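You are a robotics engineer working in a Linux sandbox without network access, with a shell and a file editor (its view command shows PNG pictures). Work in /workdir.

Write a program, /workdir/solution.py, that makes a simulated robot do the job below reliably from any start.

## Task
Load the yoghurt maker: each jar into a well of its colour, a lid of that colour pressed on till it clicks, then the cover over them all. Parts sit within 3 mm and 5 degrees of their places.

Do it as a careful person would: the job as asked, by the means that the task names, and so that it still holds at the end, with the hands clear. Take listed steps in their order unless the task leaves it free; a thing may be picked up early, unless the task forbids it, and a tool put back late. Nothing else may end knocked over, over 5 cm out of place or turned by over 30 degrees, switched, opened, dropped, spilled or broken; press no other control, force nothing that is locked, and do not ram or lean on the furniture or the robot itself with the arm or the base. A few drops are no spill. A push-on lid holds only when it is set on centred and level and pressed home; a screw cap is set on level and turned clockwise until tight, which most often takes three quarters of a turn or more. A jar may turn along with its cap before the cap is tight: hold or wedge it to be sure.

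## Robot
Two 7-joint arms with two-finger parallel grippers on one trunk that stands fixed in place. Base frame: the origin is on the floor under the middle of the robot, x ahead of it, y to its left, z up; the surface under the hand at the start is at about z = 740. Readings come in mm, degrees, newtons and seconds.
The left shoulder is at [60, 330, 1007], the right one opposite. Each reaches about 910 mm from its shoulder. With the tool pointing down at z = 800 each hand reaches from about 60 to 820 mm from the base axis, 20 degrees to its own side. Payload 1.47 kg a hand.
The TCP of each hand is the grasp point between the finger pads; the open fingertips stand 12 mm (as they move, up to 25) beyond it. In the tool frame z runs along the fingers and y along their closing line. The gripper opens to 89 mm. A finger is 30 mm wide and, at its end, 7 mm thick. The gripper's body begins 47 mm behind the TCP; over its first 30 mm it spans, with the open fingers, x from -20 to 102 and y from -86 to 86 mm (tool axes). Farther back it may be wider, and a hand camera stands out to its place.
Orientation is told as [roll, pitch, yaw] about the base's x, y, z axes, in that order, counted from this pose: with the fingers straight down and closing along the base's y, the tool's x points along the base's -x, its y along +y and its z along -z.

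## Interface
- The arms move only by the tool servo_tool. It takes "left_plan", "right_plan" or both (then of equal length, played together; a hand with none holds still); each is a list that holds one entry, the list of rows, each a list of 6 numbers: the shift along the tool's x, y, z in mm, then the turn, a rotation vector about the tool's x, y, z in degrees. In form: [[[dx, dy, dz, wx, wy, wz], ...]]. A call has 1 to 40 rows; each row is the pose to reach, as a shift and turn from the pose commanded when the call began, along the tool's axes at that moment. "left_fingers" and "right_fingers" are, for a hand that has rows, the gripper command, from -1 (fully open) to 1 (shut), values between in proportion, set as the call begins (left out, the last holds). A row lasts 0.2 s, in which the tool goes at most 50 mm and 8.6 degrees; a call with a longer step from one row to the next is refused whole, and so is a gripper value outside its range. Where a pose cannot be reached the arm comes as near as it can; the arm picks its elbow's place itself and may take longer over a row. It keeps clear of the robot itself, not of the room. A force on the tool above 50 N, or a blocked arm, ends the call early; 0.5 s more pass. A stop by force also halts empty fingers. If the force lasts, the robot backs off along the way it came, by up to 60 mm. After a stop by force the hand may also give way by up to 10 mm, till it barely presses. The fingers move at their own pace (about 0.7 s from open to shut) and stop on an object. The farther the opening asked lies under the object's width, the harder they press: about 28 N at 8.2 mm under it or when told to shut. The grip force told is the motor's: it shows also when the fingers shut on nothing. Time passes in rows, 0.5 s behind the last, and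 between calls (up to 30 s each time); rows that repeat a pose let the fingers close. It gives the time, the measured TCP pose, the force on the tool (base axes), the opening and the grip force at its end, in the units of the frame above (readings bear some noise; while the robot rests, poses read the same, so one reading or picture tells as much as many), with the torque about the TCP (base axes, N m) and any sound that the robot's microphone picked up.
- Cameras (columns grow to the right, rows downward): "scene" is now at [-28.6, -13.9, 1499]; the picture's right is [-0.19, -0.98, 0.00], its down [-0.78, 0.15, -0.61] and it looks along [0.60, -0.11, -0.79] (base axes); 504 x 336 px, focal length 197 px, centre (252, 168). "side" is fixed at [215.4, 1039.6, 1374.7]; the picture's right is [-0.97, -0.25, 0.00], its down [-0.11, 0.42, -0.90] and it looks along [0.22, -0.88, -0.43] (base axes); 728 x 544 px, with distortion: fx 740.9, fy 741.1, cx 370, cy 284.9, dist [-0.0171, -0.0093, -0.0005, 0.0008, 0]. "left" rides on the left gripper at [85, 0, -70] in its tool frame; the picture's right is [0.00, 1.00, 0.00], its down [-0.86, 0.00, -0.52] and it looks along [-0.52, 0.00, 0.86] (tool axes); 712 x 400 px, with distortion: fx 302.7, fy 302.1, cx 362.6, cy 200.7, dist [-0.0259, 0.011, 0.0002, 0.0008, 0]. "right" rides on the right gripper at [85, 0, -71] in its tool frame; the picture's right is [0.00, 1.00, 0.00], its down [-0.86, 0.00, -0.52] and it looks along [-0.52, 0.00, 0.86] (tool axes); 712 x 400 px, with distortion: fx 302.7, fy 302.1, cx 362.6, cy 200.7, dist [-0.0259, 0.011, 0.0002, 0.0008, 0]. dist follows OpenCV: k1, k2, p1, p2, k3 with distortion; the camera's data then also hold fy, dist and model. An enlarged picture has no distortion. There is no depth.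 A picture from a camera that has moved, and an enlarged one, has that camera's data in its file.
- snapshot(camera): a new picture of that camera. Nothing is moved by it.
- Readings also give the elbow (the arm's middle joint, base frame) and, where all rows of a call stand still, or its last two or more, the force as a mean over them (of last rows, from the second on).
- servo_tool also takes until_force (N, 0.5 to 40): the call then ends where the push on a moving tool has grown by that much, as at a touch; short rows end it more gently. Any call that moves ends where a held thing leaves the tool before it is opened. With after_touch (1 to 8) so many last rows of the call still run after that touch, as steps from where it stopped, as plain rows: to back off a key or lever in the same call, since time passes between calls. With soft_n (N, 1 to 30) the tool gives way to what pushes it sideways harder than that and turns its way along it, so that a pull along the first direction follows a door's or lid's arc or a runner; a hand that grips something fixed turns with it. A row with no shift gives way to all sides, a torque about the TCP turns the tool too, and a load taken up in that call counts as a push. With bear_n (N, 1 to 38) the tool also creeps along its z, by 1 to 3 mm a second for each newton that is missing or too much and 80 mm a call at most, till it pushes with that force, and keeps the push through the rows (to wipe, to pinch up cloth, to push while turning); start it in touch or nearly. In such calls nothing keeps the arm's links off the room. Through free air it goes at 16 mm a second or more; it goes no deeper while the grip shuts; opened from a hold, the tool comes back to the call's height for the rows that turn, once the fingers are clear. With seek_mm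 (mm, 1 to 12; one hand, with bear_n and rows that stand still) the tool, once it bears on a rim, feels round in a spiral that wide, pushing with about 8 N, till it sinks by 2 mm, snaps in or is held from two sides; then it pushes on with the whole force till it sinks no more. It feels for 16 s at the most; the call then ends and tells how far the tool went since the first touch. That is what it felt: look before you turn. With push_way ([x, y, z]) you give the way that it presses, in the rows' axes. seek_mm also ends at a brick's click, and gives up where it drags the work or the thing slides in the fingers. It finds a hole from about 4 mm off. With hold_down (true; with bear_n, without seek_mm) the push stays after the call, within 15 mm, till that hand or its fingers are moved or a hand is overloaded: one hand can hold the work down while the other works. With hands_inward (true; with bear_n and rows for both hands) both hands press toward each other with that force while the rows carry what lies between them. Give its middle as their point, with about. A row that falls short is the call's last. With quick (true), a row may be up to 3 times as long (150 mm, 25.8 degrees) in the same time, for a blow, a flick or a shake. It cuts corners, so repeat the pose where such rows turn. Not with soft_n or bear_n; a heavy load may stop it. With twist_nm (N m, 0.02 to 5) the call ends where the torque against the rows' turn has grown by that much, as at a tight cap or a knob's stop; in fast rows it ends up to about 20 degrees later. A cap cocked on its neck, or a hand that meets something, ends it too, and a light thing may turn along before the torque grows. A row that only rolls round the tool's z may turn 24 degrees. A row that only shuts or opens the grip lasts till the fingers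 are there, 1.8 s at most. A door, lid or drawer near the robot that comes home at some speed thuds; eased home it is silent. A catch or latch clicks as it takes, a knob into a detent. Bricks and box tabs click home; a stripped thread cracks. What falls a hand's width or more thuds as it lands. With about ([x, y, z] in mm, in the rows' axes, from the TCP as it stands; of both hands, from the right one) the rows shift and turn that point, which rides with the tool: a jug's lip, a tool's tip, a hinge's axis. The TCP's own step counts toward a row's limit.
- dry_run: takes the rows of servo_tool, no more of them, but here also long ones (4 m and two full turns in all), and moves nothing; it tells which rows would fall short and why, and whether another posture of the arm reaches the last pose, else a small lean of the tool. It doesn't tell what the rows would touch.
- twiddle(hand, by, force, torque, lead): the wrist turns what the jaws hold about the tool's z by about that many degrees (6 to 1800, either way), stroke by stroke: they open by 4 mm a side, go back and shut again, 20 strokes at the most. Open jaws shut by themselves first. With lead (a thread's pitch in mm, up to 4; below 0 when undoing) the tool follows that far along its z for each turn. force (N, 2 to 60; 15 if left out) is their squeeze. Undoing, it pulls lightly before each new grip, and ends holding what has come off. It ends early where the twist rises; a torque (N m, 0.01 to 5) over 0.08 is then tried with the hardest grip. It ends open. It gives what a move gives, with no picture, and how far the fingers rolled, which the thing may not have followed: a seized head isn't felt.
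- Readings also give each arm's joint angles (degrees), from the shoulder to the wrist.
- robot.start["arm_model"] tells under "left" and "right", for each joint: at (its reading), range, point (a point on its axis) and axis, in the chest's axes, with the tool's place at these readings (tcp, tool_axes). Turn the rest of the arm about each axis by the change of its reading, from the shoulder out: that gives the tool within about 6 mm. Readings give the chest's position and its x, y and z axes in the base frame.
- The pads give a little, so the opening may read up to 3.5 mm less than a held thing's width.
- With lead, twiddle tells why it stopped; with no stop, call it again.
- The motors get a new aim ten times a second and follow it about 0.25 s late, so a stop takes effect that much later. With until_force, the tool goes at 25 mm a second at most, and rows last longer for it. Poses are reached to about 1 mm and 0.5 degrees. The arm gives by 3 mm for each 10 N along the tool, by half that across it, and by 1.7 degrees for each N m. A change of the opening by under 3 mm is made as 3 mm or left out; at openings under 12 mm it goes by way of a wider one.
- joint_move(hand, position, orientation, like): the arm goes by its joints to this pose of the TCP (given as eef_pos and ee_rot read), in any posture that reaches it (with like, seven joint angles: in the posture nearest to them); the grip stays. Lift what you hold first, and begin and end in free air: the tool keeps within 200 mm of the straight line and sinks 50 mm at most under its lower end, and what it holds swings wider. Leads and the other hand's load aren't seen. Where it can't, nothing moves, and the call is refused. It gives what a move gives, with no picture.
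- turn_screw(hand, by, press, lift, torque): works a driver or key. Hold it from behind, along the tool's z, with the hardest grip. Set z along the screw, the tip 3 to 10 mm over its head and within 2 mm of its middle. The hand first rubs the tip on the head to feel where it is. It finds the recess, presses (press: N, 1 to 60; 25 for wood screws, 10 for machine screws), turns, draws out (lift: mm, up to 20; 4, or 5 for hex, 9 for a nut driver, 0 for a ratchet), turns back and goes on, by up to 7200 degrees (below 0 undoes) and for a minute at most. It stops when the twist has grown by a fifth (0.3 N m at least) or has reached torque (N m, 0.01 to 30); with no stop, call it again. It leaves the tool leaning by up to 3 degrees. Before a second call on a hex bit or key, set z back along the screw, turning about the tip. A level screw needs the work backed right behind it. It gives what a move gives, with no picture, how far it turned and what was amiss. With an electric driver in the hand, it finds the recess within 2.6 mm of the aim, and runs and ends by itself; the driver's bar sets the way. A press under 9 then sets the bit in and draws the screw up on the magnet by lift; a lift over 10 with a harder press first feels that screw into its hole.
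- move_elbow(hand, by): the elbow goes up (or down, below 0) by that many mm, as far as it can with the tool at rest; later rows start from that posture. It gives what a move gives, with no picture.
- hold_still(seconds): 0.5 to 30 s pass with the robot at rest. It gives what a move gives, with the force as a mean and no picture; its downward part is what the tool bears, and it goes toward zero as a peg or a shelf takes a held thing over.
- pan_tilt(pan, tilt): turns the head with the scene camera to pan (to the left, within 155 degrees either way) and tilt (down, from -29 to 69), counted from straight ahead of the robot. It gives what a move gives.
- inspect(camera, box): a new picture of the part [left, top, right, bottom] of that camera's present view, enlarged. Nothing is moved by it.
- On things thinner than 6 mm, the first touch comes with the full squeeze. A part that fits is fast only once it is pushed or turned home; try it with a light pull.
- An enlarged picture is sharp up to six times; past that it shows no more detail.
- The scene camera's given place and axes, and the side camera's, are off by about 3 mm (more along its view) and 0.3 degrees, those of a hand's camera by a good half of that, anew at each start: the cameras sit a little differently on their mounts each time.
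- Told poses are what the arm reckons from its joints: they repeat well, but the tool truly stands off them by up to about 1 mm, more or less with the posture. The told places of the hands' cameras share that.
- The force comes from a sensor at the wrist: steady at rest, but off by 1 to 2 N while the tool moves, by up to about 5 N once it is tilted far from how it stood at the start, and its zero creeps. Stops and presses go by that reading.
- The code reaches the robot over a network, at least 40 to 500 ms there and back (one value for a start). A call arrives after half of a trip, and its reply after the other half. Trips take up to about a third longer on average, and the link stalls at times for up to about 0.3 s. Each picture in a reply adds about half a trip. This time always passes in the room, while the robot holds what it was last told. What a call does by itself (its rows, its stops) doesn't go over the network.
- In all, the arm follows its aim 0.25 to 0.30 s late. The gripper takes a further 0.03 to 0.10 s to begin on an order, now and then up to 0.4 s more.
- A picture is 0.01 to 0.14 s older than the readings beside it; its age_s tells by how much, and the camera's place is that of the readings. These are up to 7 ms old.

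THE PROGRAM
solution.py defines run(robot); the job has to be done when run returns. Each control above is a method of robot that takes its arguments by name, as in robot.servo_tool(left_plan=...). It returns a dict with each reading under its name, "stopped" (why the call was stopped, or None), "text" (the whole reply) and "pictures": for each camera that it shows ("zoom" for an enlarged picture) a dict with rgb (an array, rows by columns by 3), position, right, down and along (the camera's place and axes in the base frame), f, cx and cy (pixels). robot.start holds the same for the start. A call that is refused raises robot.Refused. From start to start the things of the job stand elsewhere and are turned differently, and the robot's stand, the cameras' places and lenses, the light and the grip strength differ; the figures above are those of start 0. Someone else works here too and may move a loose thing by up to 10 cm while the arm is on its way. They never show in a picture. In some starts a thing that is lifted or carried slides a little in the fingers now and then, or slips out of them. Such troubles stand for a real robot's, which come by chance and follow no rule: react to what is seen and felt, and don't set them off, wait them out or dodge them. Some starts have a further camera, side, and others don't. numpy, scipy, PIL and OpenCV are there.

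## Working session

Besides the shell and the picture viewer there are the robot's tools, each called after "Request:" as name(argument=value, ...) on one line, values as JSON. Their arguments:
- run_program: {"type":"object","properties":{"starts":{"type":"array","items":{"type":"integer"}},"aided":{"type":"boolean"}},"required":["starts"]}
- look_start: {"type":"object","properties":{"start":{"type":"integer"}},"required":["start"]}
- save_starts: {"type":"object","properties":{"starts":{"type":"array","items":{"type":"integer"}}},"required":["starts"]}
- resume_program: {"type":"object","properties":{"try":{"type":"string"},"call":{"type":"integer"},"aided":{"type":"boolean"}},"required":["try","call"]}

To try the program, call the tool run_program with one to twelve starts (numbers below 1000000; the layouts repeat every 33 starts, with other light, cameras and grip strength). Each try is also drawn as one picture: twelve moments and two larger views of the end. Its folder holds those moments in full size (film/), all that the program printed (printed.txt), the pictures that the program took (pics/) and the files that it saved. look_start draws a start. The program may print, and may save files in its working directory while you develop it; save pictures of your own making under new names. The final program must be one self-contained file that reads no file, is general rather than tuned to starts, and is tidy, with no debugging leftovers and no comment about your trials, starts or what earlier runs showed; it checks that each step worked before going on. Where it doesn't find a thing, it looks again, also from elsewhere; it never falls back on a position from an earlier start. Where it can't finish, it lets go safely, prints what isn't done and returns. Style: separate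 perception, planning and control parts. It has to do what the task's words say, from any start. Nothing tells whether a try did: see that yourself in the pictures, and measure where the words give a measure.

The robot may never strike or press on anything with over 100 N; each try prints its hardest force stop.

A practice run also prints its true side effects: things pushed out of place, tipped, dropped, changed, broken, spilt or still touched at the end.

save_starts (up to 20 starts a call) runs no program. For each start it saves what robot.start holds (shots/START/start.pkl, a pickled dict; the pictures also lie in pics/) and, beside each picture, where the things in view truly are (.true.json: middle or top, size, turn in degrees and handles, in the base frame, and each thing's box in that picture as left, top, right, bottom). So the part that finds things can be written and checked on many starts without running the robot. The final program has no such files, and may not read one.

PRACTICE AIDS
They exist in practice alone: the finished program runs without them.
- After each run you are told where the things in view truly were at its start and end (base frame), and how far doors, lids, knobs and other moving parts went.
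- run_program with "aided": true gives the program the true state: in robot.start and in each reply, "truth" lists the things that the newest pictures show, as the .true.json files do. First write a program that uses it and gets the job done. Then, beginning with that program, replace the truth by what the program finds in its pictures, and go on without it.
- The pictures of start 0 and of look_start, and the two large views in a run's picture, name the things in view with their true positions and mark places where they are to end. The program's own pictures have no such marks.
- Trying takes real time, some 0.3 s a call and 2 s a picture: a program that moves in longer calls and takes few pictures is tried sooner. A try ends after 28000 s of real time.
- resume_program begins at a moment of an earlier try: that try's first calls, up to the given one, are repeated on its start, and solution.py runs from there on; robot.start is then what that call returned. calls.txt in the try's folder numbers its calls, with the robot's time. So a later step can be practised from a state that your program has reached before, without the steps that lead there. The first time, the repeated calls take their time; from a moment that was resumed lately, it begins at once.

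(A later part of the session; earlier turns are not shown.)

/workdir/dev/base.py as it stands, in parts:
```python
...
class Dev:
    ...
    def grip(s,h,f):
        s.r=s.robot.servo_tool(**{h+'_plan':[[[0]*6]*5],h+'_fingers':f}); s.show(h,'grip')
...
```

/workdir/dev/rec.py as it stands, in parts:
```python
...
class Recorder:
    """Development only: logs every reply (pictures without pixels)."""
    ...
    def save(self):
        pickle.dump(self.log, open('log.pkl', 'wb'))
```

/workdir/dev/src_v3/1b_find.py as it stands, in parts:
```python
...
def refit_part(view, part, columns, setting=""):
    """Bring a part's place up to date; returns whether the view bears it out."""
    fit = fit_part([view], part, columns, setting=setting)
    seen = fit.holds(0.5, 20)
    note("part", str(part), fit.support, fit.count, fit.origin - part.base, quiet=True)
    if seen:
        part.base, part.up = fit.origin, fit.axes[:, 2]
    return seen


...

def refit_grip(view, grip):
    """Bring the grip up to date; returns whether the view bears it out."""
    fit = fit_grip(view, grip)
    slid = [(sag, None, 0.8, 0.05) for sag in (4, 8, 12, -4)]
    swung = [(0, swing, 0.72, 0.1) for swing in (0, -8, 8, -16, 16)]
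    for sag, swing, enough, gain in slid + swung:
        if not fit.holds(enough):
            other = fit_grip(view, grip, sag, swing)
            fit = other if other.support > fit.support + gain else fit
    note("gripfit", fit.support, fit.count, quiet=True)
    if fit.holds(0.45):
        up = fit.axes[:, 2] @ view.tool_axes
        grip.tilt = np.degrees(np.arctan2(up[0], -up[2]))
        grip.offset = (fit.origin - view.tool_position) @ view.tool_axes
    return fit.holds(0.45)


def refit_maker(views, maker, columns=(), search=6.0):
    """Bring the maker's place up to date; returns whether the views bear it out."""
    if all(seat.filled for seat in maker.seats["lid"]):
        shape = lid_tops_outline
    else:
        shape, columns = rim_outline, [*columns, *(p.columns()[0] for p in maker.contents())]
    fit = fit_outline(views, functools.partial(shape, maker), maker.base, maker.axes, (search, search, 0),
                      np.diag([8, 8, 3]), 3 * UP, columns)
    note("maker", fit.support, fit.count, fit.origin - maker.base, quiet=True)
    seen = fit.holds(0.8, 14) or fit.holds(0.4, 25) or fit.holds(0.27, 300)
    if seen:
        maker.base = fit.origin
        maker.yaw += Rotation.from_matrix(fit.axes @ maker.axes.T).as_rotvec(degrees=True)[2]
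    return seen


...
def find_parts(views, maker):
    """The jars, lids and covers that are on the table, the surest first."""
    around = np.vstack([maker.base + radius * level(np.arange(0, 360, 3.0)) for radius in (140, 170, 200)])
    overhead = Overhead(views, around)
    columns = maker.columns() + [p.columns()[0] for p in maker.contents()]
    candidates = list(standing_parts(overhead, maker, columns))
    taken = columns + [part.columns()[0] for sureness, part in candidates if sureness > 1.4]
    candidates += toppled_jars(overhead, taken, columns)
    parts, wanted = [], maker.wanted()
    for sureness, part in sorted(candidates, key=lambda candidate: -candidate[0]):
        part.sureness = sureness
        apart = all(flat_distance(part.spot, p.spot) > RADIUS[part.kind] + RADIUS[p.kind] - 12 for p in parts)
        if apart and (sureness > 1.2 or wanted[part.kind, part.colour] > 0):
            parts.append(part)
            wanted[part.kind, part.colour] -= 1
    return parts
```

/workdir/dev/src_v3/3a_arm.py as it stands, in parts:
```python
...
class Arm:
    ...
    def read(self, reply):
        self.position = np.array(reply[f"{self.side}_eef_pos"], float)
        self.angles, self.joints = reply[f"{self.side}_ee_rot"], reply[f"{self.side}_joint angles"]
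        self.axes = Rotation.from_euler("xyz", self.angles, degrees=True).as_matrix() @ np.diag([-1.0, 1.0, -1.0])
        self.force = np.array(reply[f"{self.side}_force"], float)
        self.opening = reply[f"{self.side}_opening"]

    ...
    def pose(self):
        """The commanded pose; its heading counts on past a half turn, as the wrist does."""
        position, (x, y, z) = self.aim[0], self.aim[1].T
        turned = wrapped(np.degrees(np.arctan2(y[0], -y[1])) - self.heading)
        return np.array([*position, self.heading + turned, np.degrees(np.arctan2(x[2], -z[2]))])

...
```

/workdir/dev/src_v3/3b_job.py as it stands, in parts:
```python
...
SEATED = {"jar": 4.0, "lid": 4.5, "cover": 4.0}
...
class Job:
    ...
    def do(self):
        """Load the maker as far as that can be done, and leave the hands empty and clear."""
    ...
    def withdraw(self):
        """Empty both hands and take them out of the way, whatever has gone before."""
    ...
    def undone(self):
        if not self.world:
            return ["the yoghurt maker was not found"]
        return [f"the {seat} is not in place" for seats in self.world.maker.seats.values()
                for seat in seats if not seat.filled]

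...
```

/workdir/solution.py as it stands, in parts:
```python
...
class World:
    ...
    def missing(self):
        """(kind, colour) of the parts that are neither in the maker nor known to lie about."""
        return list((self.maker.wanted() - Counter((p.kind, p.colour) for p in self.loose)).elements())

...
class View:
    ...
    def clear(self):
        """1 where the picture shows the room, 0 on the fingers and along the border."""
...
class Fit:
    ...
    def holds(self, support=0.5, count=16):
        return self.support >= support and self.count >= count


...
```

```bash
cd /workdir; cat src/2_planning.py
```

```text
# ======================================================================================
# Planning: which part next, with which hand, held how, and along which way
# A pose is [x, y, z, heading, tilt] of the TCP, see attitude().
# ======================================================================================

TILTS = np.arange(-15.0, 56.0, 5.0)            # for taking upright parts
TURNS = np.arange(-110.0, 111.0, 5.0)          # headings, counted from the arm's own direction
HAND_TILTS = np.arange(-35.0, 66.0, 5.0)       # all that keep the hand's body off the table
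LYING_WAYS = np.arange(0.0, 360.0, 15.0)       # that a lying jar's mouth may face
LYING_HOLDS = [(0, 90, 0), (180, -90, 0), (90, 0, 1), (-90, 0, -1)]   # heading from that way, lean, by_ends
WRIST_TURN = 140.0                             # as far as the wrist turns either way
MAX_TILT = {"jar": 55.0, "lid": 40.0, "cover": 45.0}
MAX_SEATING_TILT = {"jar": 30.0, "lid": 35.0, "cover": 45.0}
LIFT = {"jar": 85.0, "lid": 45.0, "cover": 120.0}   # rise over a spot that must be in reach
NO_WAY = 1000.0
STAGING_COST = 9.0
WRIST_R = 50.0
MOVED_BY = 100.0                               # how far someone may have moved a thing unseen


class Reach:
    """An arm's reach, from the lengths in the robot's own arm model."""

    def __init__(self, model, chest):
        points = np.array(model["point"])
        self.shoulder = points[0] + chest
        self.upper_arm, self.forearm = np.linalg.norm(points[[3, 4]] - points[[0, 3]], axis=1)
        to_tcp = np.array(model["tcp"]) - points[4]
        self.tool = abs(to_tcp @ model["axis"][6])
        self.offset = np.sqrt(to_tcp @ to_tcp - self.tool ** 2)
        self.barred = []             # poses that the arm turned out not to manage

    def wrist(self, tcp, axes):
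        z = axes[..., 2]
        out = tcp - self.tool * z - self.shoulder
        across = out - (out * z).sum(-1, keepdims=True) * z
        return self.shoulder + out - self.offset * unit(across)

    def spare(self, tcp, axes):
        """How much farther the arm could stretch."""
        return self.upper_arm + self.forearm - np.linalg.norm(self.wrist(tcp, axes) - self.shoulder, axis=-1)

    def bend(self, tcp, axes):
        """The sines of the wrist's bend downward and sideways, added, with the elbow up.
        Well below 0 the wrist has to spin round, and runs into its ends."""
        out = self.wrist(tcp, axes) - self.shoulder
        span, ahead = np.linalg.norm(out, axis=-1, keepdims=True), unit(out * (1, 1, 0))
        cosine = (self.forearm ** 2 + span ** 2 - self.upper_arm ** 2) / (2 * self.forearm * span)
        slope = np.arcsin(out[..., 2:] / span) - np.arccos(np.clip(cosine, -1, 1))
        under, aside = np.sin(slope) * ahead - np.cos(slope) * UP, np.cross(UP, ahead)
        return (axes[..., 2] * under).sum(axis=-1) + abs((axes[..., 2] * aside).sum(axis=-1))

    def direction(self, point):
        return bearing(point[:3] - self.shoulder)

    def allows(self, poses):
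        allowed = np.ones(len(poses), bool)
        for pose in self.barred:
            allowed &= (flat_distance(poses, pose) > 15) | (abs(poses[:, 3:] - pose[3:]) > (13, 3)).any(axis=1)
        return allowed


def box_points(low, high, spacing):
    """Points on a box's faces."""
    axes = [np.linspace(a, b, int(np.ceil((b - a) / spacing)) + 1) for a, b in zip(low, high)]
    grid = np.stack(np.meshgrid(*axes), axis=-1).reshape(-1, 3)
    return grid[(np.isclose(grid, low) | np.isclose(grid, high)).any(axis=1)]


@functools.lru_cache(maxsize=None)
def hand_points(opening, spacing):
    """Points on the hand's surface, in the tool frame."""
    boxes = [*finger_boxes(opening),
             ((-20, -45, -77), (20, 45, -47)), ((-30, -opening / 2 - 30, -92), (30, opening / 2 + 30, -77)),
             ((-38, -52, -150), (38, 52, -92)), ((-56, -17, -125), (-30, 17, -77)),
             ((-38, -38, -285), (38, 38, -150))]
    points = [box_points(low, high, spacing if i < 4 else max(spacing, 7 if i < 11 else 13))
              for i, (low, high) in enumerate(boxes)]
    camera = box_points((-14, -14, -14), (14, 14, 14), 7)
    points.append(Rotation.from_euler("y", -31, degrees=True).apply(camera) + (91.5, 0, -82))
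    points.append(np.linspace((88, 0, -80), (38, 0, -111), 6))
    return np.vstack(points)


def upright_grip(part, tilt):
    """The grip on an upright part at that tilt: as deep as what lies under the fingers allows."""
    sin, cos = np.sin(np.radians(tilt)), np.cos(np.radians(tilt))
    along = float(np.clip(-tilt / 4.5, -8, 8))      # the part's axis crosses the fingertips here
    corner = (FINGER_HALF_WIDTH - FINGER_CORNER_R) * abs(sin) + along * sin + FINGER_CORNER_R * (1 - cos)
    height = {"jar": 29.0, "lid": 2.2 + corner, "cover": COVER_H + 3.0 + corner}[part.kind]
    return Grip(part, np.array([along - height * sin, 0, fingertip(GRIP_WIDTH[part.kind]) + height * cos]), tilt)


def middle_grip(jar, tilt, by_ends):
    """A grip on the jar's middle, for taking it while it lies."""
    grip = Grip(jar, np.zeros(3), tilt, by_ends)
    grip.offset = np.array([0, 0, fingertip(grip.width) - 9]) - JAR_H / 2 * grip.axes[:, 2]
    return grip


def pressing_pose(point, heading, tilt):
    """The pose in which the lowest part of the shut fingertips touches that point."""
    lower_side = -np.sign(tilt) if abs(tilt) > 2 else 0
    corner = attitude(heading, tilt) @ (lower_side * (FINGER_HALF_WIDTH - FINGER_CORNER_R), 0, fingertip(0) - FINGER_CORNER_R)
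    return np.array([*(point + FINGER_CORNER_R * UP - corner), heading, tilt])


def raised(pose, by):
    return pose + [0, 0, by, 0, 0]


def column_gaps(points, columns):
    """Distance of each point (rows) from each column (last axis); below 0 inside it."""
    out = np.hypot(points[..., 0, None] - columns[:, 0], points[..., 1, None] - columns[:, 1])
    out -= columns[:, 2]
    over = points[..., 2, None] - columns[:, 4]
    return np.where((out > 0) & (over > 0), np.hypot(out, over), np.maximum(out, over))


def penalty(value, least, ample, weight):
    """0 where the value is ample, `weight` where it is the least allowed, NO_WAY under that."""
    return np.where(value < least, NO_WAY, weight * np.clip((ample - value) / (ample - least), 0, 1) ** 2)


def cheapest(costs):
    return np.unravel_index(costs.argmin(), costs.shape)


class Stances:
    """The ways (grips by headings) for one hand to hold a part on one spot, with their costs.

    `fixed` columns are always in the way; `others` only when costs() is told so.
    """

    def __init__(self, reach, room, grips, spot, headings, fixed, others=(), lean=0.0, seating=False):
        kind, turns = grips[0].part.kind, wrapped(np.array(headings) - reach.direction(spot))
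        self.headings = reach.direction(spot) + turns
        others = np.reshape(others, (-1, 5))
        columns = np.vstack([others, fixed])
        gaps = np.full((len(grips), len(turns), len(columns)), 15.0)
        self.own = np.full(gaps.shape[:2], NO_WAY)
        opening = grips[0].width + (RELEASE_GAP if seating else APPROACH_GAP[kind])
        for i, grip in enumerate(grips):
            poses, tilt = grip.pose(spot, self.headings, lean), grip.tilt - lean
            axes, tcp = attitude(self.headings, tilt), poses[:, :3]
            spare = np.minimum(reach.spare(tcp, axes), reach.spare(tcp + LIFT[kind] * UP, axes) + 4)
            ok = np.flatnonzero((spare > 0) & (abs(turns) <= WRIST_TURN) & reach.allows(poses))
            if not len(ok) or not HAND_TILTS[0] <= tilt <= (MAX_SEATING_TILT[kind] if seating else HAND_TILTS[-1]):
                continue
            axes, tcp = axes[ok], tcp[ok]
            wrist = reach.wrist(tcp, axes)
            coarse = hand_points(opening, 12) @ axes.transpose(0, 2, 1) + tcp[:, None]
            space = np.minimum(room.clearance(coarse).min(axis=1), room.clearance(wrist) - WRIST_R)
            self.own[i, ok] = (penalty(spare[ok], 10, 40, 4) + penalty(space, 5, 25, 12)
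                               + penalty(reach.bend(tcp, axes), -0.25, 0.15, 6)
                               + (tilt / (25 if tilt > 0 else 10)) ** 2 + (turns[ok] / 80) ** 2)
            local = hand_points(opening, 4)
            height = tcp[0, 2] + local @ axes[0, 2]
            points = local @ axes.transpose(0, 2, 1) + tcp[:, None]
            for k, column in enumerate(columns):
                low = height < column[4] + 15
                extent = flat_distance(points[0, low], spot).max() if low.any() else -1e3
                gap = column_gaps(wrist, column[None])[:, 0] - WRIST_R
                if flat_distance(column, spot) < extent + column[2] + 15:
                    gap = np.minimum(gap, column_gaps(points[:, low], column[None]).min(axis=(1, 2)))
                gaps[i, ok, k] = np.minimum(gap, 15)
        self.gaps = gaps[..., :len(others)]
        self.fixed_gap = gaps[..., len(others):].min(axis=-1)

    def costs(self, present=()):
        gap = self.fixed_gap
        if np.any(present):
            gap = np.minimum(gap, self.gaps[..., present].min(axis=-1))
        return self.own + penalty(gap, 2.5, 10, 8)

    def heading(self, grip_index, present=()):
        return self.headings[self.costs(present)[grip_index].argmin()]


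@dataclass
class Placing:
    """Where a held part rests, and how: the arguments of Grip.pose()."""
    spot: np.ndarray
    heading: float
    lean: float = 0.0

    def pose(self, grip, height=0.0):
        return raised(grip.pose(self.spot, self.heading, self.lean), height)

    def up(self, grip):
        """The way from the part's underside to its top."""
        return attitude(*self.pose(grip)[3:]) @ grip.axes[:, 2]

    def following(self, grip):
        """This placing, moved to where the part is now known to be."""
        turned = wrapped(bearing(grip.part.up) - bearing(self.up(grip))) if grip.part.lying else 0
        return Placing(grip.part.spot, self.heading + turned, self.lean)


@dataclass
class Transfer:
    """One hand takes a part and sets it into `seat` or, with none, down to be taken anew."""
    side: str
    grip: Grip
    source: Placing
    target: Placing
    seat: Seat = None


class Planner:
    def __init__(self, reaches):
        self.reaches = reaches

    def upright_stances(self, world, part, spot, fixed, others=(), seating=False):
        grips = [upright_grip(part, tilt) for tilt in TILTS[TILTS <= MAX_TILT[part.kind]]]
        return [Stances(reach, world.room, grips, spot, reach.direction(spot) + TURNS, fixed, others, seating=seating)
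                for reach in self.reaches.values()]

    def next_transfer(self, world, kind):
        """The next step toward seating all parts of that kind, or None."""
        wanted = {seat.colour for seat in world.maker.vacant(kind)}
        parts = [part for part in world.loose if part.kind == kind and part.colour in wanted]
        for part in parts:
            transfer = part.lying and self.righting(world, part)
            if transfer:
                return transfer
        return self.seating(world, [part for part in parts if not part.lying], world.maker.vacant(kind))

    def seating(self, world, parts, seats):
        """The first step of the cheapest order in which to seat these parts, or None.

        Parts still lying about and parts already seated both hem the hand in, so the order
        matters; all orders are searched.
        """
        places = [world.maker.part_in(seat) for seat in seats]
        fixed = world.columns(without=parts)
        others = [p.columns()[0] for p in parts + places]
        table = [self.upright_stances(world, p, p.spot, fixed, others, p in places) for p in parts + places]
        count = len(parts)

        @functools.lru_cache(maxsize=None)
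        def by_tilt(index, present):
            return np.array([stances.costs(np.array(present)).min(axis=1) for stances in table[index]])

        def options(present):
            for i in np.flatnonzero(present[:count]):
                lifted = present[:i] + (False,) + present[i + 1:]
                for j, place in enumerate(places, count):
                    blocked = any(flat_distance(p.base, place.base) < JAR_R for p in itertools.compress(parts, lifted))
                    if not present[j] and not blocked and place.colour == parts[i].colour:
                        pick, put = by_tilt(i, lifted), by_tilt(j, lifted)
                        crowding = 0.1 * sum(present[:count])
                        staged = pick.min() + put.min() + crowding + STAGING_COST * (1 + 3 * parts[i].times_staged)
                        rest = remaining(lifted[:j] + (True,) + lifted[j + 1:])
                        late = 2.0 * parts[i].setbacks * sum(lifted[:count])
                        for cost, direct in (((pick + put).min(), True), (staged, False)):
                            yield cost + rest + late, cost, i, j, lifted, direct

        @functools.lru_cache(maxsize=None)
        def remaining(present):
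            return min((option[0] for option in options(present)), default=0.0)

        for _, cost, i, j, lifted, direct in sorted(options((True,) * count + (False,) * len(seats))):
            if cost >= NO_WAY:
                continue
            pick, put, mask = by_tilt(i, lifted), by_tilt(j, lifted), np.array(lifted)
            if direct:
                hand, t = cheapest(pick + put)
                target, seat = Placing(places[j - count].base, table[j][hand].heading(t, mask)), seats[j - count]
            else:
                (hand, t, target), seat = self.staging(world, parts[i], pick, put), None
            if target:
                source = Placing(parts[i].spot, table[i][hand].heading(t, mask))
                return Transfer(SIDES[hand], upright_grip(parts[i], TILTS[t]), source, target, seat)
        return None

    def staging(self, world, part, pick, put):
        """Hand, tilt and placing that take a part to a spot from which it can then be seated."""
        best_cost, best = NO_WAY, (None, None, None)
        for spot in self.free_spots(world, part):
            stances = self.upright_stances(world, part, spot, world.columns(without=[part]))
            there = np.array([each.costs().min(axis=1) for each in stances])
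            cost = (pick + there).min() + (there + put).min()
            if cost < best_cost:
                hand, t = cheapest(pick + there)
                best_cost, best = cost, (hand, t, Placing(spot, stances[hand].heading(t)))
        return best

    def righting(self, world, jar):
        """A transfer that stands a toppled jar up, or else lays it so that the next one can."""
        fixed, spots = world.columns(without=[jar]), self.free_spots(world, jar)
        ways, onward = [], NO_WAY        # the cost of standing it up, by spot and by the way that it lies
        for (side, reach), (turn, lean, by_ends) in itertools.product(self.reaches.items(), LYING_HOLDS):
            grips = [middle_grip(jar, tilt + lean, by_ends) for tilt in HAND_TILTS]
            pick = Stances(reach, world.room, grips, jar.spot, [bearing(jar.up) + turn], fixed, lean=lean)
            if by_ends and pick.costs().min() >= NO_WAY:
                continue
            source, costs = Placing(jar.spot, pick.headings[0], lean), {}
            for put_lean in (0,) if by_ends else (0, lean):
                put = [Stances(reach, world.room, grips, spot, LYING_WAYS + turn, fixed, lean=put_lean) for spot in spots]
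                costs[put_lean] = np.reshape([each.costs() for each in put], (-1, len(grips), len(LYING_WAYS)))
                ways.append((side, grips, source, put, put_lean, costs[put_lean] + pick.costs()))
            if not by_ends:
                standing_up = costs[0].min(axis=(0, 2), initial=NO_WAY)[:, None]
                onward = np.minimum(onward, (costs[lean] + standing_up).min(axis=1, keepdims=True))
        best_cost, best = NO_WAY, None
        for side, grips, source, put, put_lean, costs in ways:
            if put_lean or grips[0].by_ends:
                costs = costs + onward + STAGING_COST * (1 + 3 * jar.times_staged + grips[0].by_ends ** 2)
            if costs.min(initial=NO_WAY) < best_cost:
                spot, grip, way = cheapest(costs)
                target = Placing(spots[spot], put[spot].headings[way], put_lean)
                best_cost, best = costs.min(), Transfer(side, grips[grip], source, target)
        return best

    def resting_places(self, world, side, grip, lean):
        """Placings on the table for a part that is already held, the handiest first."""
        reach, fixed, found = self.reaches[side], world.columns(without=[grip.part]), []
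        for spot in self.free_spots(world, grip.part):
            stances = Stances(reach, world.room, [grip], spot, reach.direction(spot) + TURNS, fixed, lean=lean)
            if stances.costs().min() < NO_WAY:
                found.append((stances.costs().min(), Placing(spot, stances.heading(0), lean)))
        return [placing for _, placing in sorted(found, key=lambda each: each[0])]

    def free_spots(self, world, part, most=10):
        """Roomy spots among those where parts have stood, the handiest for both arms first."""
        known = np.array(world.known_table)[:, :2]
        grid = np.mgrid[known[:, 0].min():known[:, 0].max():10, known[:, 1].min():known[:, 1].max():10]
        grid = grid.reshape(2, -1).T
        faces = ConvexHull(known, qhull_options="QJ").equations
        grid = grid[(grid @ faces[:, :2].T + faces[:, 2] < 0).all(axis=1)]
        spots = np.column_stack([grid, np.full(len(grid), world.table_z)])
        space = column_gaps(spots, world.columns(without=[part])).min(axis=1) - part.columns()[0][2]
        far = np.max([flat_distance(spots, reach.shoulder) for reach in self.reaches.values()], axis=0)
        merit = np.minimum(space, 45) - 0.3 * np.maximum(far - 620, 0) - 0.02 * flat_distance(spots, part.base)
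        chosen = []
        for index in np.argsort(-merit):
            if space[index] > 14 and all(flat_distance(spots[index], s) > 35 for s in chosen):
                chosen.append(spots[index])
                if len(chosen) == most:
                    break
        return chosen

    def routes(self, world, side, start, goal, opening, grip=None):
        """Ways from start to goal that lead over everything: up, across and down; the safest first."""
        reach, points = self.reaches[side], hand_points(round(opening), 12)
        if grip:
            rim = RADIUS[grip.part.kind] * level(np.arange(0, 360, 10.0))
            points = np.vstack([points, grip.offset + np.vstack([rim, rim + HEIGHT[grip.part.kind] * UP]) @ grip.axes.T])
        columns = world.columns(without=[grip.part] if grip else [])
        for margin, pulled_in in ((MOVED_BY, 0), (0, 0), (0, 80)):
            for height in np.arange(min(start[2], goal[2]), world.table_z + 360, 8.0):
                first, last = raised(start, max(height - start[2], 0)), raised(goal, max(height - goal[2], 0))
                middle = (first + last) / 2
                middle[:3] -= pulled_in * level(reach.direction(middle))
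                poses = np.vstack([np.linspace(first, middle, 14), np.linspace(middle, last, 14)])
                tcp, axes = poses[:, :3], attitude(poses[:, 3], poses[:, 4])
                cloud, spare = points @ axes.transpose(0, 2, 1) + tcp[:, None], reach.spare(tcp, axes)
                over = min(column_gaps(cloud, columns + (0, 0, margin, 0, 0)).min(), cloud[..., 2].min() - world.table_z)
                space = np.minimum(world.room.clearance(cloud).min(axis=1),
                                   world.room.clearance(reach.wrist(tcp, axes)) - WRIST_R)
                if (over > 16 and spare.min() > min(8, spare[0] - 1)
                        and space.min() > min(20, space[0] - 2, space[-1] - 2)):
                    yield [first, middle, last, goal] if pulled_in else [first, last, goal]
                    break
```

```bash
cd /workdir; cat src/3a_arm.py; cat dev/rec.py
```

```text
# ======================================================================================
# Control: moving the arms, and checking each step
# ======================================================================================

BRISK, GENTLE, CAREFUL, CREEP = (40.0, 7.5), (24.0, 5.5), (4.0, 2.0), (1.2, 1.0)   # mm, degrees a row
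MAX_ROWS, MAX_TURN = 40, 120.0       # of one call
SETTLING_ROWS = 2
SHUT = 0.0
HOME_POSTURE = [0.0, -30.0, 0.0, 130.0, 0.0, 85.0, 0.0]    # elbow up, every joint far from its ends
WOUND_AT_REST, WOUND_AT_WORK = 30.0, 60.0    # turns of the shoulder at which an arm is unwound


class Setback(Exception):
    """A step did not go as planned; the table has to be looked over again."""


class OutOfReach(Setback):
    """The arm does not get to the pose that it is sent to."""


class Arm:
    """One arm and its camera. Rows count from the commanded pose, so that is tracked (`aim`)."""

    def __init__(self, robot, side):
        self.robot, self.side = robot, side
        self.grip = self.source = None           # what it holds, and where it took that
        self.clicked = False
        self.reach = Reach(robot.start["arm_model"][side], np.array(robot.start["chest position"]))
        self.read(robot.start)
        self.camera = Camera(robot.start["pictures"][side], self.position, self.axes)
        self.aim = self.position, self.axes
        outward = 1 if side == "left" else -1
        self.heading = self.reach.direction(self.position) + outward * self.joints[6]
        self.rest = np.array([*(self.reach.shoulder + (300, 90 * outward, 70)), 0, 0])

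    def call(self, control, **arguments):
        try:
            reply = getattr(self.robot, control)(**arguments)
        except self.robot.Refused as refusal:
            raise Setback(f"the robot refused a call: {refusal}") from refusal
        self.clicked |= bool(re.search(r"heard.*(snap|click)", reply["text"]))
        return reply

    def read(self, reply):
        self.position = np.array(reply[f"{self.side}_eef_pos"], float)
        self.angles, self.joints = reply[f"{self.side}_ee_rot"], reply[f"{self.side}_joint angles"]
        self.axes = Rotation.from_euler("xyz", self.angles, degrees=True).as_matrix() @ np.diag([-1.0, 1.0, -1.0])
        self.force = np.array(reply[f"{self.side}_force"], float)
        self.opening = reply[f"{self.side}_opening"]

    @property
    def pose(self):
        """The commanded pose; its heading counts on past a half turn, as the wrist does."""
        position, (x, y, z) = self.aim[0], self.aim[1].T
        turned = wrapped(np.degrees(np.arctan2(y[0], -y[1])) - self.heading)
        return np.array([*position, self.heading + turned, np.degrees(np.arctan2(x[2], -z[2]))])

    @property
    def shoulder_turn(self):
        """How far the shoulder has drifted from the home posture."""
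        return abs(self.joints[0] - HOME_POSTURE[0])

    def unwind(self):
        """Take up the home posture at the present pose, if the robot finds a way to it."""
        with contextlib.suppress(Setback):
            self.read(self.call("joint_move", hand=self.side, position=self.position.tolist(),
                                orientation=list(self.angles), like=HOME_POSTURE))
            self.aim = self.position, self.axes

    def picture(self):
        return self.call("snapshot", camera=self.side)["pictures"][self.side]

    def look(self):
        """A view from here, with the arm at rest and free. Later moves count from its pose."""
        view = View(self.picture(), self.camera, self.opening)
        self.aim = view.tool_position, view.tool_axes
        return view

    def plan(self, poses):
        """The poses as the argument of a servo call."""
        position, axes = self.aim
        turns = Rotation.from_matrix(axes.T @ attitude(poses[:, 3], poses[:, 4])).as_rotvec(degrees=True)
        return {f"{self.side}_plan": [np.hstack([(poses[:, :3] - position) @ axes, turns]).tolist()]}

    def can_follow(self, poses):
        legs = zip([self.pose, *poses], poses)
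        rows = np.vstack([np.linspace(start, end, 5)[1:] for start, end in legs])
        return "short" not in self.call("dry_run", **self.plan(rows))["text"]

    def calls(self, poses, pace):
        """The way through these poses, cut into rows and those into calls."""
        last, rows = self.pose, []
        for pose in poses:
            steps = max(np.linalg.norm(pose[:3] - last[:3]) / pace[0],
                        np.linalg.norm(pose[3:] - last[3:]) / pace[1])
            if steps > 0.02 or not rows:
                rows += [*np.linspace(last, pose, int(steps) + 2)[1:], *[pose] * SETTLING_ROWS]
            last = pose
        start, call = self.pose, []
        for row in rows:
            if len(call) == MAX_ROWS or abs(row[3] - start[3]) > MAX_TURN:
                yield np.array(call)
                start, call = call[-1], []
            call.append(row)
        yield np.array(call)

    def send(self, poses, opening=None, **options):
        """One servo call; returns why it was stopped, or None."""
        if opening is not None:
            options[f"{self.side}_fingers"] = float(np.clip(1 - 2 * opening / FULL_OPENING, -1, 1))
        reply = self.call("servo_tool", **self.plan(poses), **options)
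        self.read(reply)
        self.heading = poses[-1, 3]
        self.aim = (self.position, self.axes) if reply["stopped"] else (poses[-1, :3], attitude(*poses[-1, 3:]))
        if self.grip and self.opening < self.grip.width - 8:
            part, self.grip = self.grip.part, None
            raise Setback(f"the {part} slipped out of the fingers")
        return reply["stopped"]

    def stand_still(self, opening=None):
        self.send(np.array([self.pose] * 4), opening)

    def lags(self):
        angle = Rotation.from_matrix(self.axes.T @ self.aim[1]).magnitude()
        return np.linalg.norm(self.position - self.aim[0]) > 4 or np.degrees(angle) > 2

    def follow(self, poses, pace, opening=None):
        for call in self.calls(poses, pace):
            stopped = self.send(call, opening)
            if stopped:
                raise Setback(f"the {self.side} arm was stopped: {stopped}")

    def move(self, poses, pace, opening=None):
        """Go through the poses, in free air, and make up for what a long way leaves off."""
        self.follow(poses, pace, opening)
        if self.lags():
            self.stand_still()
            self.aim = self.position, self.axes
            self.follow(poses[-1:], CAREFUL)
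        if self.lags():
            self.aim = self.position, self.axes
            raise OutOfReach(f"the {self.side} arm fell short of its goal")

    def rise(self, by, pace=CAREFUL, opening=None):
        self.move([raised(self.pose, by)], pace, opening)

    def feel(self, pose, pace, force):
        """Go toward the pose till something pushes back with that force; returns whether it did."""
        return any(self.send(call, until_force=force) for call in self.calls([pose], pace))

    def press(self, most, deepest):
        """From a touch, push down harder and harder till it clicks, then ease off again."""
        start = self.pose
        while not self.clicked and self.force[2] < most and start[2] - self.pose[2] < deepest:
            give = np.clip(0.5 * self.force[:2], -3, 3)       # the arm bends sideways under load
            if self.send(np.linspace(self.pose, self.pose + (*give, -3.5, 0, 0), 5)[1:]):
                break
            note("press", self.clicked, self.force, self.position - start[:3], quiet=True)
        note("pressed", self.clicked, self.force, self.position - start[:3], quiet=self.clicked)
        self.send(np.linspace(self.pose, start, 7)[1:])


import pickle, time
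class Recorder:
    """Development only: logs every reply (pictures without pixels)."""
    def __init__(self, robot):
        self.robot, self.start, self.log = robot, robot.start, []
        self.Refused = robot.Refused
        self.keep('start', {}, robot.start)
    def keep(self, name, kw, reply):
        r = dict(reply)
        r['pictures'] = {c: {k: v for k, v in p.items() if k != 'rgb'} for c, p in reply.get('pictures', {}).items()}
        self.log.append((name, kw, r))
    def __getattr__(self, name):
        def call(**kw):
            reply = getattr(self.robot, name)(**kw)
            self.keep(name, kw, reply)
            return reply
        return call
    def note(self, *what):
        self.log.append(('note', {}, what))
    def save(self):
        pickle.dump(self.log, open('log.pkl', 'wb'))
```

```bash
cd /workdir; cat src/3b_job.py
```

```text
# Viewpoints (x, y, tilt) for looking the table over; neighbours of one tilt make stereo pairs.
SURVEY_HEIGHT = 1075.0
SURVEY = {"left": [(620, 300, 40), (620, 190, 40), (620, 10, 40), (520, 10, 20), (520, 190, 20), (520, 300, 20)],
          "right": [(620, -450, 40), (620, -330, 40), (620, -190, 40), (520, -190, 20), (520, -430, 20)]}
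SURVEY_SHIFTS = [(0, 0, 0), (50, -55, 15), (-45, 60, 30)]      # to look again from elsewhere

HOVER = {"jar": 50.0, "lid": 40.0, "cover": 42.0}              # over the grasp, for a closer look
# Heights of a part's underside over its seat: from where on it has to be in line, and how
# high it may come to rest and still be in.
ENTRY = {"jar": RIM_H - DECK_H, "lid": JAR_H - LID_SEAT, "cover": DECK_H - LEDGE_H}
SEATED = {"jar": 4.0, "lid": 4.5, "cover": 4.0}
IN_LINE = {"jar": 0.7, "lid": 0.5, "cover": 1.0}
SEATING_FORCE = {"jar": 9.0, "lid": 9.0, "cover": 7.0}
NUDGES = [(0, 0, 0), (0, 0, 0), (1.2, 0, 0), (-1.2, 0, 0), (0, 1.2, 0), (0, -1.2, 0)]   # for each go at a seat
TOUCH_FORCE, MAX_PRESS = 6.0, 43.0
MAX_FRUITLESS = 7                    # rounds in a row that seat nothing
MAX_REHEARSALS = 12                  # plans tried for one transfer


class Job:
    def __init__(self, robot):
        self.arms = {side: Arm(robot, side) for side in SIDES}
        self.planner = Planner({side: arm.reach for side, arm in self.arms.items()})
        self.world = None

    # ---- The whole job ----

    def do(self):
        """Load the maker as far as that can be done, and leave the hands empty and clear."""
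        fruitless = 0
        while self.undone() and fruitless < MAX_FRUITLESS:
            left_to_do = self.undone()
            try:
                self.clear_hands()
                self.survey()
                if fruitless == MAX_FRUITLESS - 2:       # a jar is not to be had: close the others
                    self.fill("lid")
                for kind in ("jar", "lid", "cover"):
                    self.fill(kind)
            except Setback as setback:
                note(f"Setback: {setback}")
            fruitless = fruitless + 1 if self.undone() == left_to_do else 0
        self.withdraw()

    def fill(self, kind):
        """Seat all parts of one kind."""
        while self.world.maker.vacant(kind):
            transfer = self.next_transfer(kind)
            arm, part = self.arms[transfer.side], transfer.grip.part
            note("transfer", transfer.side, str(part), part.spot, transfer.grip.tilt, transfer.source.heading, transfer.source.lean or 45 * transfer.grip.by_ends,
                 str(transfer.seat), transfer.target.heading, transfer.target.lean, quiet=bool(transfer.seat))
            try:
                self.pick(arm, transfer.grip, transfer.source)
                if transfer.seat:
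                    self.seat(arm, transfer.seat, transfer.target.heading)
                else:
                    was_lying = part.lying
                    self.set_down(arm, transfer.target)
                    part.times_staged = 0 if was_lying and part.upright else part.times_staged + 1
            except Setback:
                part.setbacks += 1
                raise

    def next_transfer(self, kind):
        """The planner's best transfer that the arm can make; the other hand is parked for it."""
        for _ in range(MAX_REHEARSALS):
            transfer = self.planner.next_transfer(self.world, kind)
            if not transfer:
                for arm in self.arms.values():
                    arm.reach.barred.clear()
                break
            for arm in self.arms.values():
                if arm.side != transfer.side or arm.shoulder_turn > WOUND_AT_WORK:
                    self.park(arm)
            if self.rehearse(transfer):
                return transfer
        raise Setback(f"no {kind} for the places left is in sight and in reach")

    def rehearse(self, transfer):
        """Whether the arm gets through the whole transfer; an end that it misses is ruled out."""
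        arm, grip = self.arms[transfer.side], transfer.grip
        opening, way = grip.width + APPROACH_GAP[grip.part.kind], [arm.pose]
        for placing, held in ((transfer.source, None), (transfer.target, grip)):
            routes = self.planner.routes(self.world, arm.side, way[-1], placing.pose(grip), opening, held)
            way = next((way + route for route in routes if arm.can_follow(way[1:] + route)), None)
            if not way:
                note("barred", arm.side, str(grip.part), bool(held), placing.pose(grip))
                arm.reach.barred.append(placing.pose(grip))
                return False
        return True

    def withdraw(self):
        """Empty both hands and take them out of the way, whatever has gone before."""
        for arm in self.arms.values():
            for step in (self.put_back, self.lower_and_let_go):
                if arm.grip:
                    with contextlib.suppress(Setback):
                        step(arm)
            for _ in range(3):
                with contextlib.suppress(Setback):
                    self.park(arm)

    def undone(self):
        if not self.world:
            return ["the yoghurt maker was not found"]
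        return [f"the {seat} is not in place" for seats in self.world.maker.seats.values()
                for seat in seats if not seat.filled]

    # ---- Getting about ----

    def travel(self, arm, goal, opening=None):
        """Take the hand, with what it holds, over everything to the goal."""
        routes = self.planner.routes(self.world, arm.side, arm.pose, goal, max(opening or 0, arm.opening), arm.grip)
        route = next(filter(arm.can_follow, routes), None)
        if not route:
            raise OutOfReach(f"the {arm.side} hand has no free way")
        if np.linalg.norm(route[0] - arm.pose) > 1:
            arm.move(route[:1], GENTLE if arm.grip else BRISK)
        arm.move(route[1:], GENTLE if arm.grip else BRISK, opening)

    def approach(self, arm, grip, placing, height, opening=None):
        """Travel to that height over a placing; if the arm can't manage it, rule it out."""
        try:
            self.travel(arm, placing.pose(grip, height), opening)
        except OutOfReach:
            arm.reach.barred.append(placing.pose(grip))
            raise

    def park(self, arm):
        """Take the empty hand to its place of rest, high up and out of the other's way."""
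        if np.linalg.norm(arm.pose - arm.rest) > 5:
            routes = self.planner.routes(self.world, arm.side, arm.pose, arm.rest, arm.opening) if self.world else []
            over_all = raised(arm.pose, max(SURVEY_HEIGHT - 100 - arm.pose[2], 0))
            arm.move(next(iter(routes), [over_all, arm.rest]), BRISK)
        if arm.shoulder_turn > WOUND_AT_REST:
            arm.unwind()

    def clear_hands(self):
        """Set down whatever is held and take both hands out of the way."""
        for arm in self.arms.values():
            if arm.grip:
                self.put_back(arm)
        for arm in self.arms.values():
            self.park(arm)

    # ---- Looking the table over ----

    def look_round(self, shift):
        """Views from above the table, and the pairs of them that suit stereo."""
        views, pairs = [], []
        for side, viewpoints in SURVEY.items():
            arm, pictures = self.arms[side], []
            for x, y, tilt in viewpoints:
                arm.move([np.array([*np.add((x, y, SURVEY_HEIGHT), shift), 0, tilt])], BRISK, FULL_OPENING)
                pictures.append(arm.picture())
            self.park(arm)
            if not self.world:
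                arm.camera.calibrate(pictures)
            own = [View(picture, arm.camera, FULL_OPENING) for picture in pictures]
            pairs += [(own[i], own[i + 1]) for i in range(len(own) - 1) if viewpoints[i][2] == viewpoints[i + 1][2]]
            views += own
        return views, pairs

    def survey(self):
        """Find the maker, the loose parts and the room; look from elsewhere for what is missing."""
        views, pairs, world = [], [], None
        for shift in SURVEY_SHIFTS:
            more_views, more_pairs = self.look_round(shift)
            views, pairs = views + more_views, pairs + more_pairs
            maker = find_maker(views, self.world and self.world.maker)
            if maker:
                world = World(maker, find_parts(views, maker))
                world.count_seated()
                if not world.missing():
                    break
                note("missing", world.missing(), quiet=len(views) > 12)
        if not world:
            raise Setback("the yoghurt maker is not in sight")
        world.take_over(self.world)
        world.room = world.room or map_room(pairs, world)
        self.world = world

    # ---- Taking and setting down ----

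    def locate(self, arm, part):
        """Bring the places of the part and of its neighbours up to date from a closer look."""
        view = arm.look()
        for other in self.world.loose:
            if other is not part and other.kind != "cover" and flat_distance(other.base, part.base) < 130:
                refit_part(view, other, self.world.columns(without=[other]))
        if not refit_part(view, part, self.world.columns(without=[part])):
            raise Setback(f"the {part} is no longer where it was")

    def pick(self, arm, grip, source):
        """Take a part; the hand stays low over where it lay."""
        part, width = grip.part, grip.width
        self.approach(arm, grip, source, HOVER[part.kind], width + APPROACH_GAP[part.kind])
        self.locate(arm, part)
        source = source.following(grip)
        arm.move([source.pose(grip, HOVER[part.kind] - 4)], CAREFUL)
        if arm.feel(source.pose(grip), CAREFUL, TOUCH_FORCE) and arm.position[2] > source.pose(grip, 3)[2]:
            arm.reach.barred.append(source.pose(grip))
            arm.rise(20)
            raise Setback(f"something is in the fingers' way to the {part}")
        arm.stand_still(SHUT)
        if abs(arm.opening - width) > 4:
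            arm.stand_still(width + APPROACH_GAP[part.kind])
            raise Setback(f"the fingers did not close on the {part}")
        arm.grip, arm.source = grip, source
        self.check_grip(arm)

    def check_grip(self, arm):
        """See where the held part sits now, as it may slide or swing; returns the view."""
        view = arm.look()
        seen = not arm.grip.by_ends and refit_grip(view, arm.grip)
        note("grip", seen, arm.grip.offset, arm.grip.tilt, quiet=seen)
        return view

    def release(self, arm):
        """Let go and rise clear of the part."""
        grip, arm.grip = arm.grip, None
        arm.stand_still(grip.width + RELEASE_GAP)
        arm.rise(12)
        arm.rise(HOVER[grip.part.kind] - 12, GENTLE)

    def set_down(self, arm, placing):
        """Rest the held part on the table."""
        grip, part = arm.grip, arm.grip.part
        self.approach(arm, grip, placing, HOVER[part.kind])
        self.check_grip(arm)
        if not arm.feel(placing.pose(grip, 5), CAREFUL, TOUCH_FORCE):
            arm.feel(placing.pose(grip, -10), CREEP, TOUCH_FORCE)
        if arm.position[2] > placing.pose(grip, 7)[2]:
            arm.rise(15)
            raise Setback(f"something is in the way of setting the {part} down")
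        rested = Part.resting(part.kind, part.colour, placing.spot, placing.up(grip))
        part.base, part.up = rested.base, rested.up
        self.release(arm)

    def put_back(self, arm):
        """Set the held part down where it came from, or else on some free spot."""
        places = self.planner.resting_places(self.world, arm.side, arm.grip, arm.source.lean)
        if arm.source.spot[2] < self.world.table_z + 10:
            places.insert(0, arm.source)
        for placing in places:
            try:
                return self.set_down(arm, placing)
            except Setback:
                if not arm.grip:
                    raise
        raise Setback(f"there is no place to set the {arm.grip.part} down")

    def lower_and_let_go(self, arm):
        """The last resort: rest the held part on whatever is under it."""
        arm.feel(raised(arm.pose, self.world.table_z - arm.pose[2]), CAREFUL, TOUCH_FORCE)
        self.release(arm)

    # ---- Seating ----

    def sight(self, arm, seat):
        """See the held part and its seat in one picture, so that errors common to both cancel."""
        view, grip, maker = self.check_grip(arm), arm.grip, self.world.maker
        held = [] if seat.kind == "cover" else Part(seat.kind, seat.colour, view.from_tool(grip.offset)).columns()
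        seen = refit_maker([view], maker, held + [p.columns()[0] for p in self.world.loose if p is not grip.part])
        if seat.kind == "lid":
            seen |= refit_jar([view], maker, maker.seats["jar"][seat.well], held)
        if not seen:
            raise Setback("the yoghurt maker is no longer where it was")
        return maker.place(seat)

    def line_up(self, arm, seat, heading, nudge):
        """Bring the held part in line just over its seat; returns the placing that seats it."""
        for _ in range(4):
            placing = Placing(self.sight(arm, seat) + nudge, heading)
            goal = placing.pose(arm.grip, ENTRY[seat.kind] + 4)
            error = goal - arm.pose
            note("line", error, quiet=True)
            if np.hypot(*error[:2]) < IN_LINE[seat.kind] and abs(error[4]) < 1.5:
                break
            arm.move([goal], CREEP)
        return placing

    def seat(self, arm, seat, heading):
        """Carry the held part to its seat, put it in and see that it sits there."""
        grip, maker, kind = arm.grip, self.world.maker, seat.kind
        top = max(column[4] for column in maker.columns() + [p.columns()[0] for p in maker.contents()])
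        clear = top + 18 - maker.place(seat)[2]
        self.approach(arm, grip, Placing(maker.place(seat), heading), clear)
        placing = Placing(self.sight(arm, seat), heading)
        arm.move([placing.pose(grip, clear - 4)], CAREFUL)
        if arm.feel(placing.pose(grip, ENTRY[kind] + 5), CAREFUL, TOUCH_FORCE):
            arm.rise(15)
            raise Setback(f"something is in the way to the place of the {seat}")
        arm.clicked = False
        for nudge in NUDGES:
            placing = self.line_up(arm, seat, heading, nudge)
            touched = arm.feel(placing.pose(grip, -10), CREEP, SEATING_FORCE[kind])
            tilt = grip.tilt
            view = self.check_grip(arm)
            height = view.from_tool(grip.offset)[2] - placing.spot[2]
            good = touched and height < SEATED[kind] and abs(grip.tilt - tilt) < 4
            note("seat", str(seat), touched, height, grip.tilt - tilt, arm.force, quiet=good)
            if good:
                break
            arm.move([raised(arm.pose, ENTRY[kind] + 6 - min(height, ENTRY[kind]))], CAREFUL)
        else:
            raise Setback(f"the {seat} does not go in")
        grip.part.base, grip.part.up = maker.place(seat), UP
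        self.release(arm)
        self.confirm(arm, grip.part, seat)
        if kind == "lid":
            self.press_home(arm, grip.part)
        self.world.count_in(grip.part, seat)

    def confirm(self, arm, part, seat):
        """See that the part, now let go, rests in its seat."""
        view, maker = arm.look(), self.world.maker
        refit_maker([view], maker, [] if part.kind == "cover" else part.columns())
        part.base = maker.place(seat)
        others = [p.columns()[0] for p in maker.contents()] if part.kind != "cover" else []
        seen = refit_part(view, part, others, "in well")
        error = part.base - maker.place(seat)
        good = seen and np.hypot(*error[:2]) < 3 and abs(error[2]) < SEATED[part.kind]
        note("confirm", seen, error, quiet=good)
        if not good:
            raise Setback(f"the {seat} is not seen in its place")

    def press_home(self, arm, lid):
        """Push the lid down at its middle with the shut fingertips till it clicks."""
        if not arm.clicked:
            touching = pressing_pose(lid.base + LID_H * UP, *arm.pose[3:])
            arm.stand_still(SHUT)
            arm.move([raised(touching, 9)], CAREFUL)
            if arm.feel(raised(touching, -8), CREEP, TOUCH_FORCE):
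                arm.press(MAX_PRESS, 45)
            arm.rise(25)
        if not arm.clicked:
            raise Setback(f"the {lid} did not click")


def note(*what, quiet=False):
    ROBOT.note(*what)
    if not quiet: print(*[np.round(w, 1) if isinstance(w, (np.ndarray, float)) else w for w in what])


def run(robot):
    global ROBOT
    robot = ROBOT = Recorder(robot)
    job = Job(robot)
    try:
        job.do()
    finally:
        robot.save()
    for line in job.undone():
        print(f"Not done: {line}")
```

```bash
cd /workdir; python3 - <<'E'
import re
def sub(path, pairs):
    s = open(path).read()
    for a, b in pairs:
        assert s.count(a) == 1, (path, a, s.count(a))
        s = s.replace(a, b)
    open(path, 'w').write(s)

sub('src/1b_find.py', [
 ('    note("part", str(part), fit.support, fit.count, fit.origin - part.base, quiet=True)\n', ''),
 ('    note("gripfit", fit.support, fit.count, quiet=True)\n', ''),
 ('    note("maker", fit.support, fit.count, fit.origin - maker.base, quiet=True)\n', ''),
 ('        part.sureness = sureness\n', ''),
 ('''def refit_grip(view, grip):
    """Bring the grip up to date; returns whether the view bears it out."""
''', '''def refit_grip(view, grip):
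    """Bring the grip up to date, where the view shows the held part well enough."""
'''),
 ('''        grip.offset = (fit.origin - view.tool_position) @ view.tool_axes
    return fit.holds(0.45)
''', '''        grip.offset = (fit.origin - view.tool_position) @ view.tool_axes
'''),
])
sub('src/3a_arm.py', [
 ('''            note("press", self.clicked, self.force, self.position - start[:3], quiet=True)
        note("pressed", self.clicked, self.force, self.position - start[:3], quiet=self.clicked)
''', ''),
])
sub('src/3b_job.py', [
 ('note(f"Setback: {setback}")', 'print(f"Setback: {setback}")'),
 ('''            note("transfer", transfer.side, str(part), part.spot, transfer.grip.tilt, transfer.source.heading, transfer.source.lean or 45 * transfer.grip.by_ends,
                 str(transfer.seat), transfer.target.heading, transfer.target.lean, quiet=bool(transfer.seat))
''', ''),
 ('                note("barred", arm.side, str(grip.part), bool(held), placing.pose(grip))\n', ''),
 ('                note("missing", world.missing(), quiet=len(views) > 12)\n', ''),
 ('''        seen = not arm.grip.by_ends and refit_grip(view, arm.grip)
        note("grip", seen, arm.grip.offset, arm.grip.tilt, quiet=seen)
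''', '''        if not arm.grip.by_ends:
            refit_grip(view, arm.grip)
'''),
 ('            note("line", error, quiet=True)\n', ''),
 ('''            good = touched and height < SEATED[kind] and abs(grip.tilt - tilt) < 4
            note("seat", str(seat), touched, height, grip.tilt - tilt, arm.force, quiet=good)
            if good:
''', '''            if touched and height < SEATED[kind] and abs(grip.tilt - tilt) < 4:
'''),
 ('''        good = seen and np.hypot(*error[:2]) < 3 and abs(error[2]) < SEATED[part.kind]
        note("confirm", seen, error, quiet=good)
        if not good:
''', '''        if not (seen and np.hypot(*error[:2]) < 3 and abs(error[2]) < SEATED[part.kind]):
'''),
 ('''def note(*what, quiet=False):
    ROBOT.note(*what)
    if not quiet: print(*[np.round(w, 1) if isinstance(w, (np.ndarray, float)) else w for w in what])


def run(robot):
    global ROBOT
    robot = ROBOT = Recorder(robot)
    job = Job(robot)
    try:
        job.do()
    finally:
        robot.save()
    for line in job.undone():
''', '''def run(robot):
    job = Job(robot)
    try:
        job.do()
    except Exception as error:       # whatever it is, the hands have to end empty and clear
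        print(f"Stopped: {error!r}")
    job.withdraw()
    for line in job.undone():
'''),
 ('''            fruitless = fruitless + 1 if self.undone() == left_to_do else 0
        self.withdraw()
''', '''            fruitless = fruitless + 1 if self.undone() == left_to_do else 0
'''),
 ('"""Load the maker as far as that can be done, and leave the hands empty and clear."""', '"""Load the maker as far as that can be done; after a setback, look the table over anew."""'),
])
E
cat >> dev/rec.py <<'E'


_run = run
def run(robot):
    robot = Recorder(robot)
    try:
        _run(robot)
    finally:
        robot.save()
E
sh dev/build.sh final
python3 - <<'E'
import ast, re, collections
src = open('/workdir/solution.py').read()
tree = ast.parse(src)
names = collections.Counter(re.findall(r'[A-Za-z_]\w*', src))
for node in ast.walk(tree):
    if isinstance(node, (ast.FunctionDef, ast.ClassDef)) and names[node.name] < 2: print('unused def', node.name)
    if isinstance(node, ast.Name) and isinstance(node.ctx, ast.Store) and names[node.id] < 2: print('unused name', node.id, node.lineno)
    if isinstance(node, ast.Attribute) and isinstance(node.ctx, ast.Store) and names[node.attr] < 2: print('unused attr', node.attr)
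    if isinstance(node, (ast.Import, ast.ImportFrom)):
        for a in node.names:
            if names[a.asname or a.name] < 2: print('unused import', a.name)
    if isinstance(node, ast.FunctionDef):
        loads = {n.id for n in ast.walk(node) if isinstance(n, ast.Name) and isinstance(n.ctx, ast.Load)}
        stores = {n.id for n in ast.walk(node) if isinstance(n, ast.Name) and isinstance(n.ctx, ast.Store)}
        for n in stores - loads - {'_'}: print('unused local', node.name, n)
        for a in node.args.args:
            if a.arg not in loads and a.arg != 'self': print('unused arg', node.name, a.arg)
print(collections.Counter(min(len(l)//10*10,130) for l in src.splitlines() if len(l) > 99))
for i, l in enumerate(src.splitlines(), 1):
    if len(l) > 116: print(i, len(l), l.strip())
E
```

```text
1769 solution.py
unused arg lid_outline setting
unused arg cover_outline colour
unused arg cover_outline setting
unused arg finger_outline eye
unused def run
unused def __getitem__
Counter({100: 66, 110: 37, 120: 7})
268 121 if str(part) == str(self.maker.part_in(seat)) and np.linalg.norm(part.base - self.maker.place(seat)) < 3:
541 117 arcs += [(RIM_INNER_R, RIM_H - RIM_BEVEL, NEAR, (1, 0)), (RIM_INNER_R, DECK_H + 0.4, (-1, -0.1), (0, 1))]
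789 119 maker = copy.deepcopy(known) if known else Maker(np.zeros(3), 0, [COLOURS[rims[tuple(c)].argmax()] for c in cells])
812 122 floors.append((places[0, 2] - maker.base[2], flat_distance(TABLE_GRID[:, :, None], places).min(axis=-1) < 18))
817 125 fit = fit_stray(overhead.views, part, columns) if height else fit_part(overhead.views, part, columns, 8, 0.5)
1007 126 corner = attitude(heading, tilt) @ (lower_side * (FINGER_HALF_WIDTH - FINGER_CORNER_R), 0, fingertip(0) - FINGER_CORNER_R)
1119 118 return [Stances(reach, world.room, grips, spot, reach.direction(spot) + TURNS, fixed, others, seating=seating)
1152 119 blocked = any(flat_distance(p.base, place.base) < JAR_R for p in itertools.compress(parts, lifted))
1203 122 put = [Stances(reach, world.room, grips, spot, LYING_WAYS + turn, fixed, lean=put_lean) for spot in spots]
1252 121 points = np.vstack([points, grip.offset + np.vstack([rim, rim + HEIGHT[grip.part.kind] * UP]) @ grip.axes.T])
1262 121 over = min(column_gaps(cloud, columns + (0, 0, margin, 0, 0)).min(), cloud[..., 2].min() - world.table_z)
1558 117 routes = self.planner.routes(self.world, arm.side, arm.pose, arm.rest, arm.opening) if self.world else []
```

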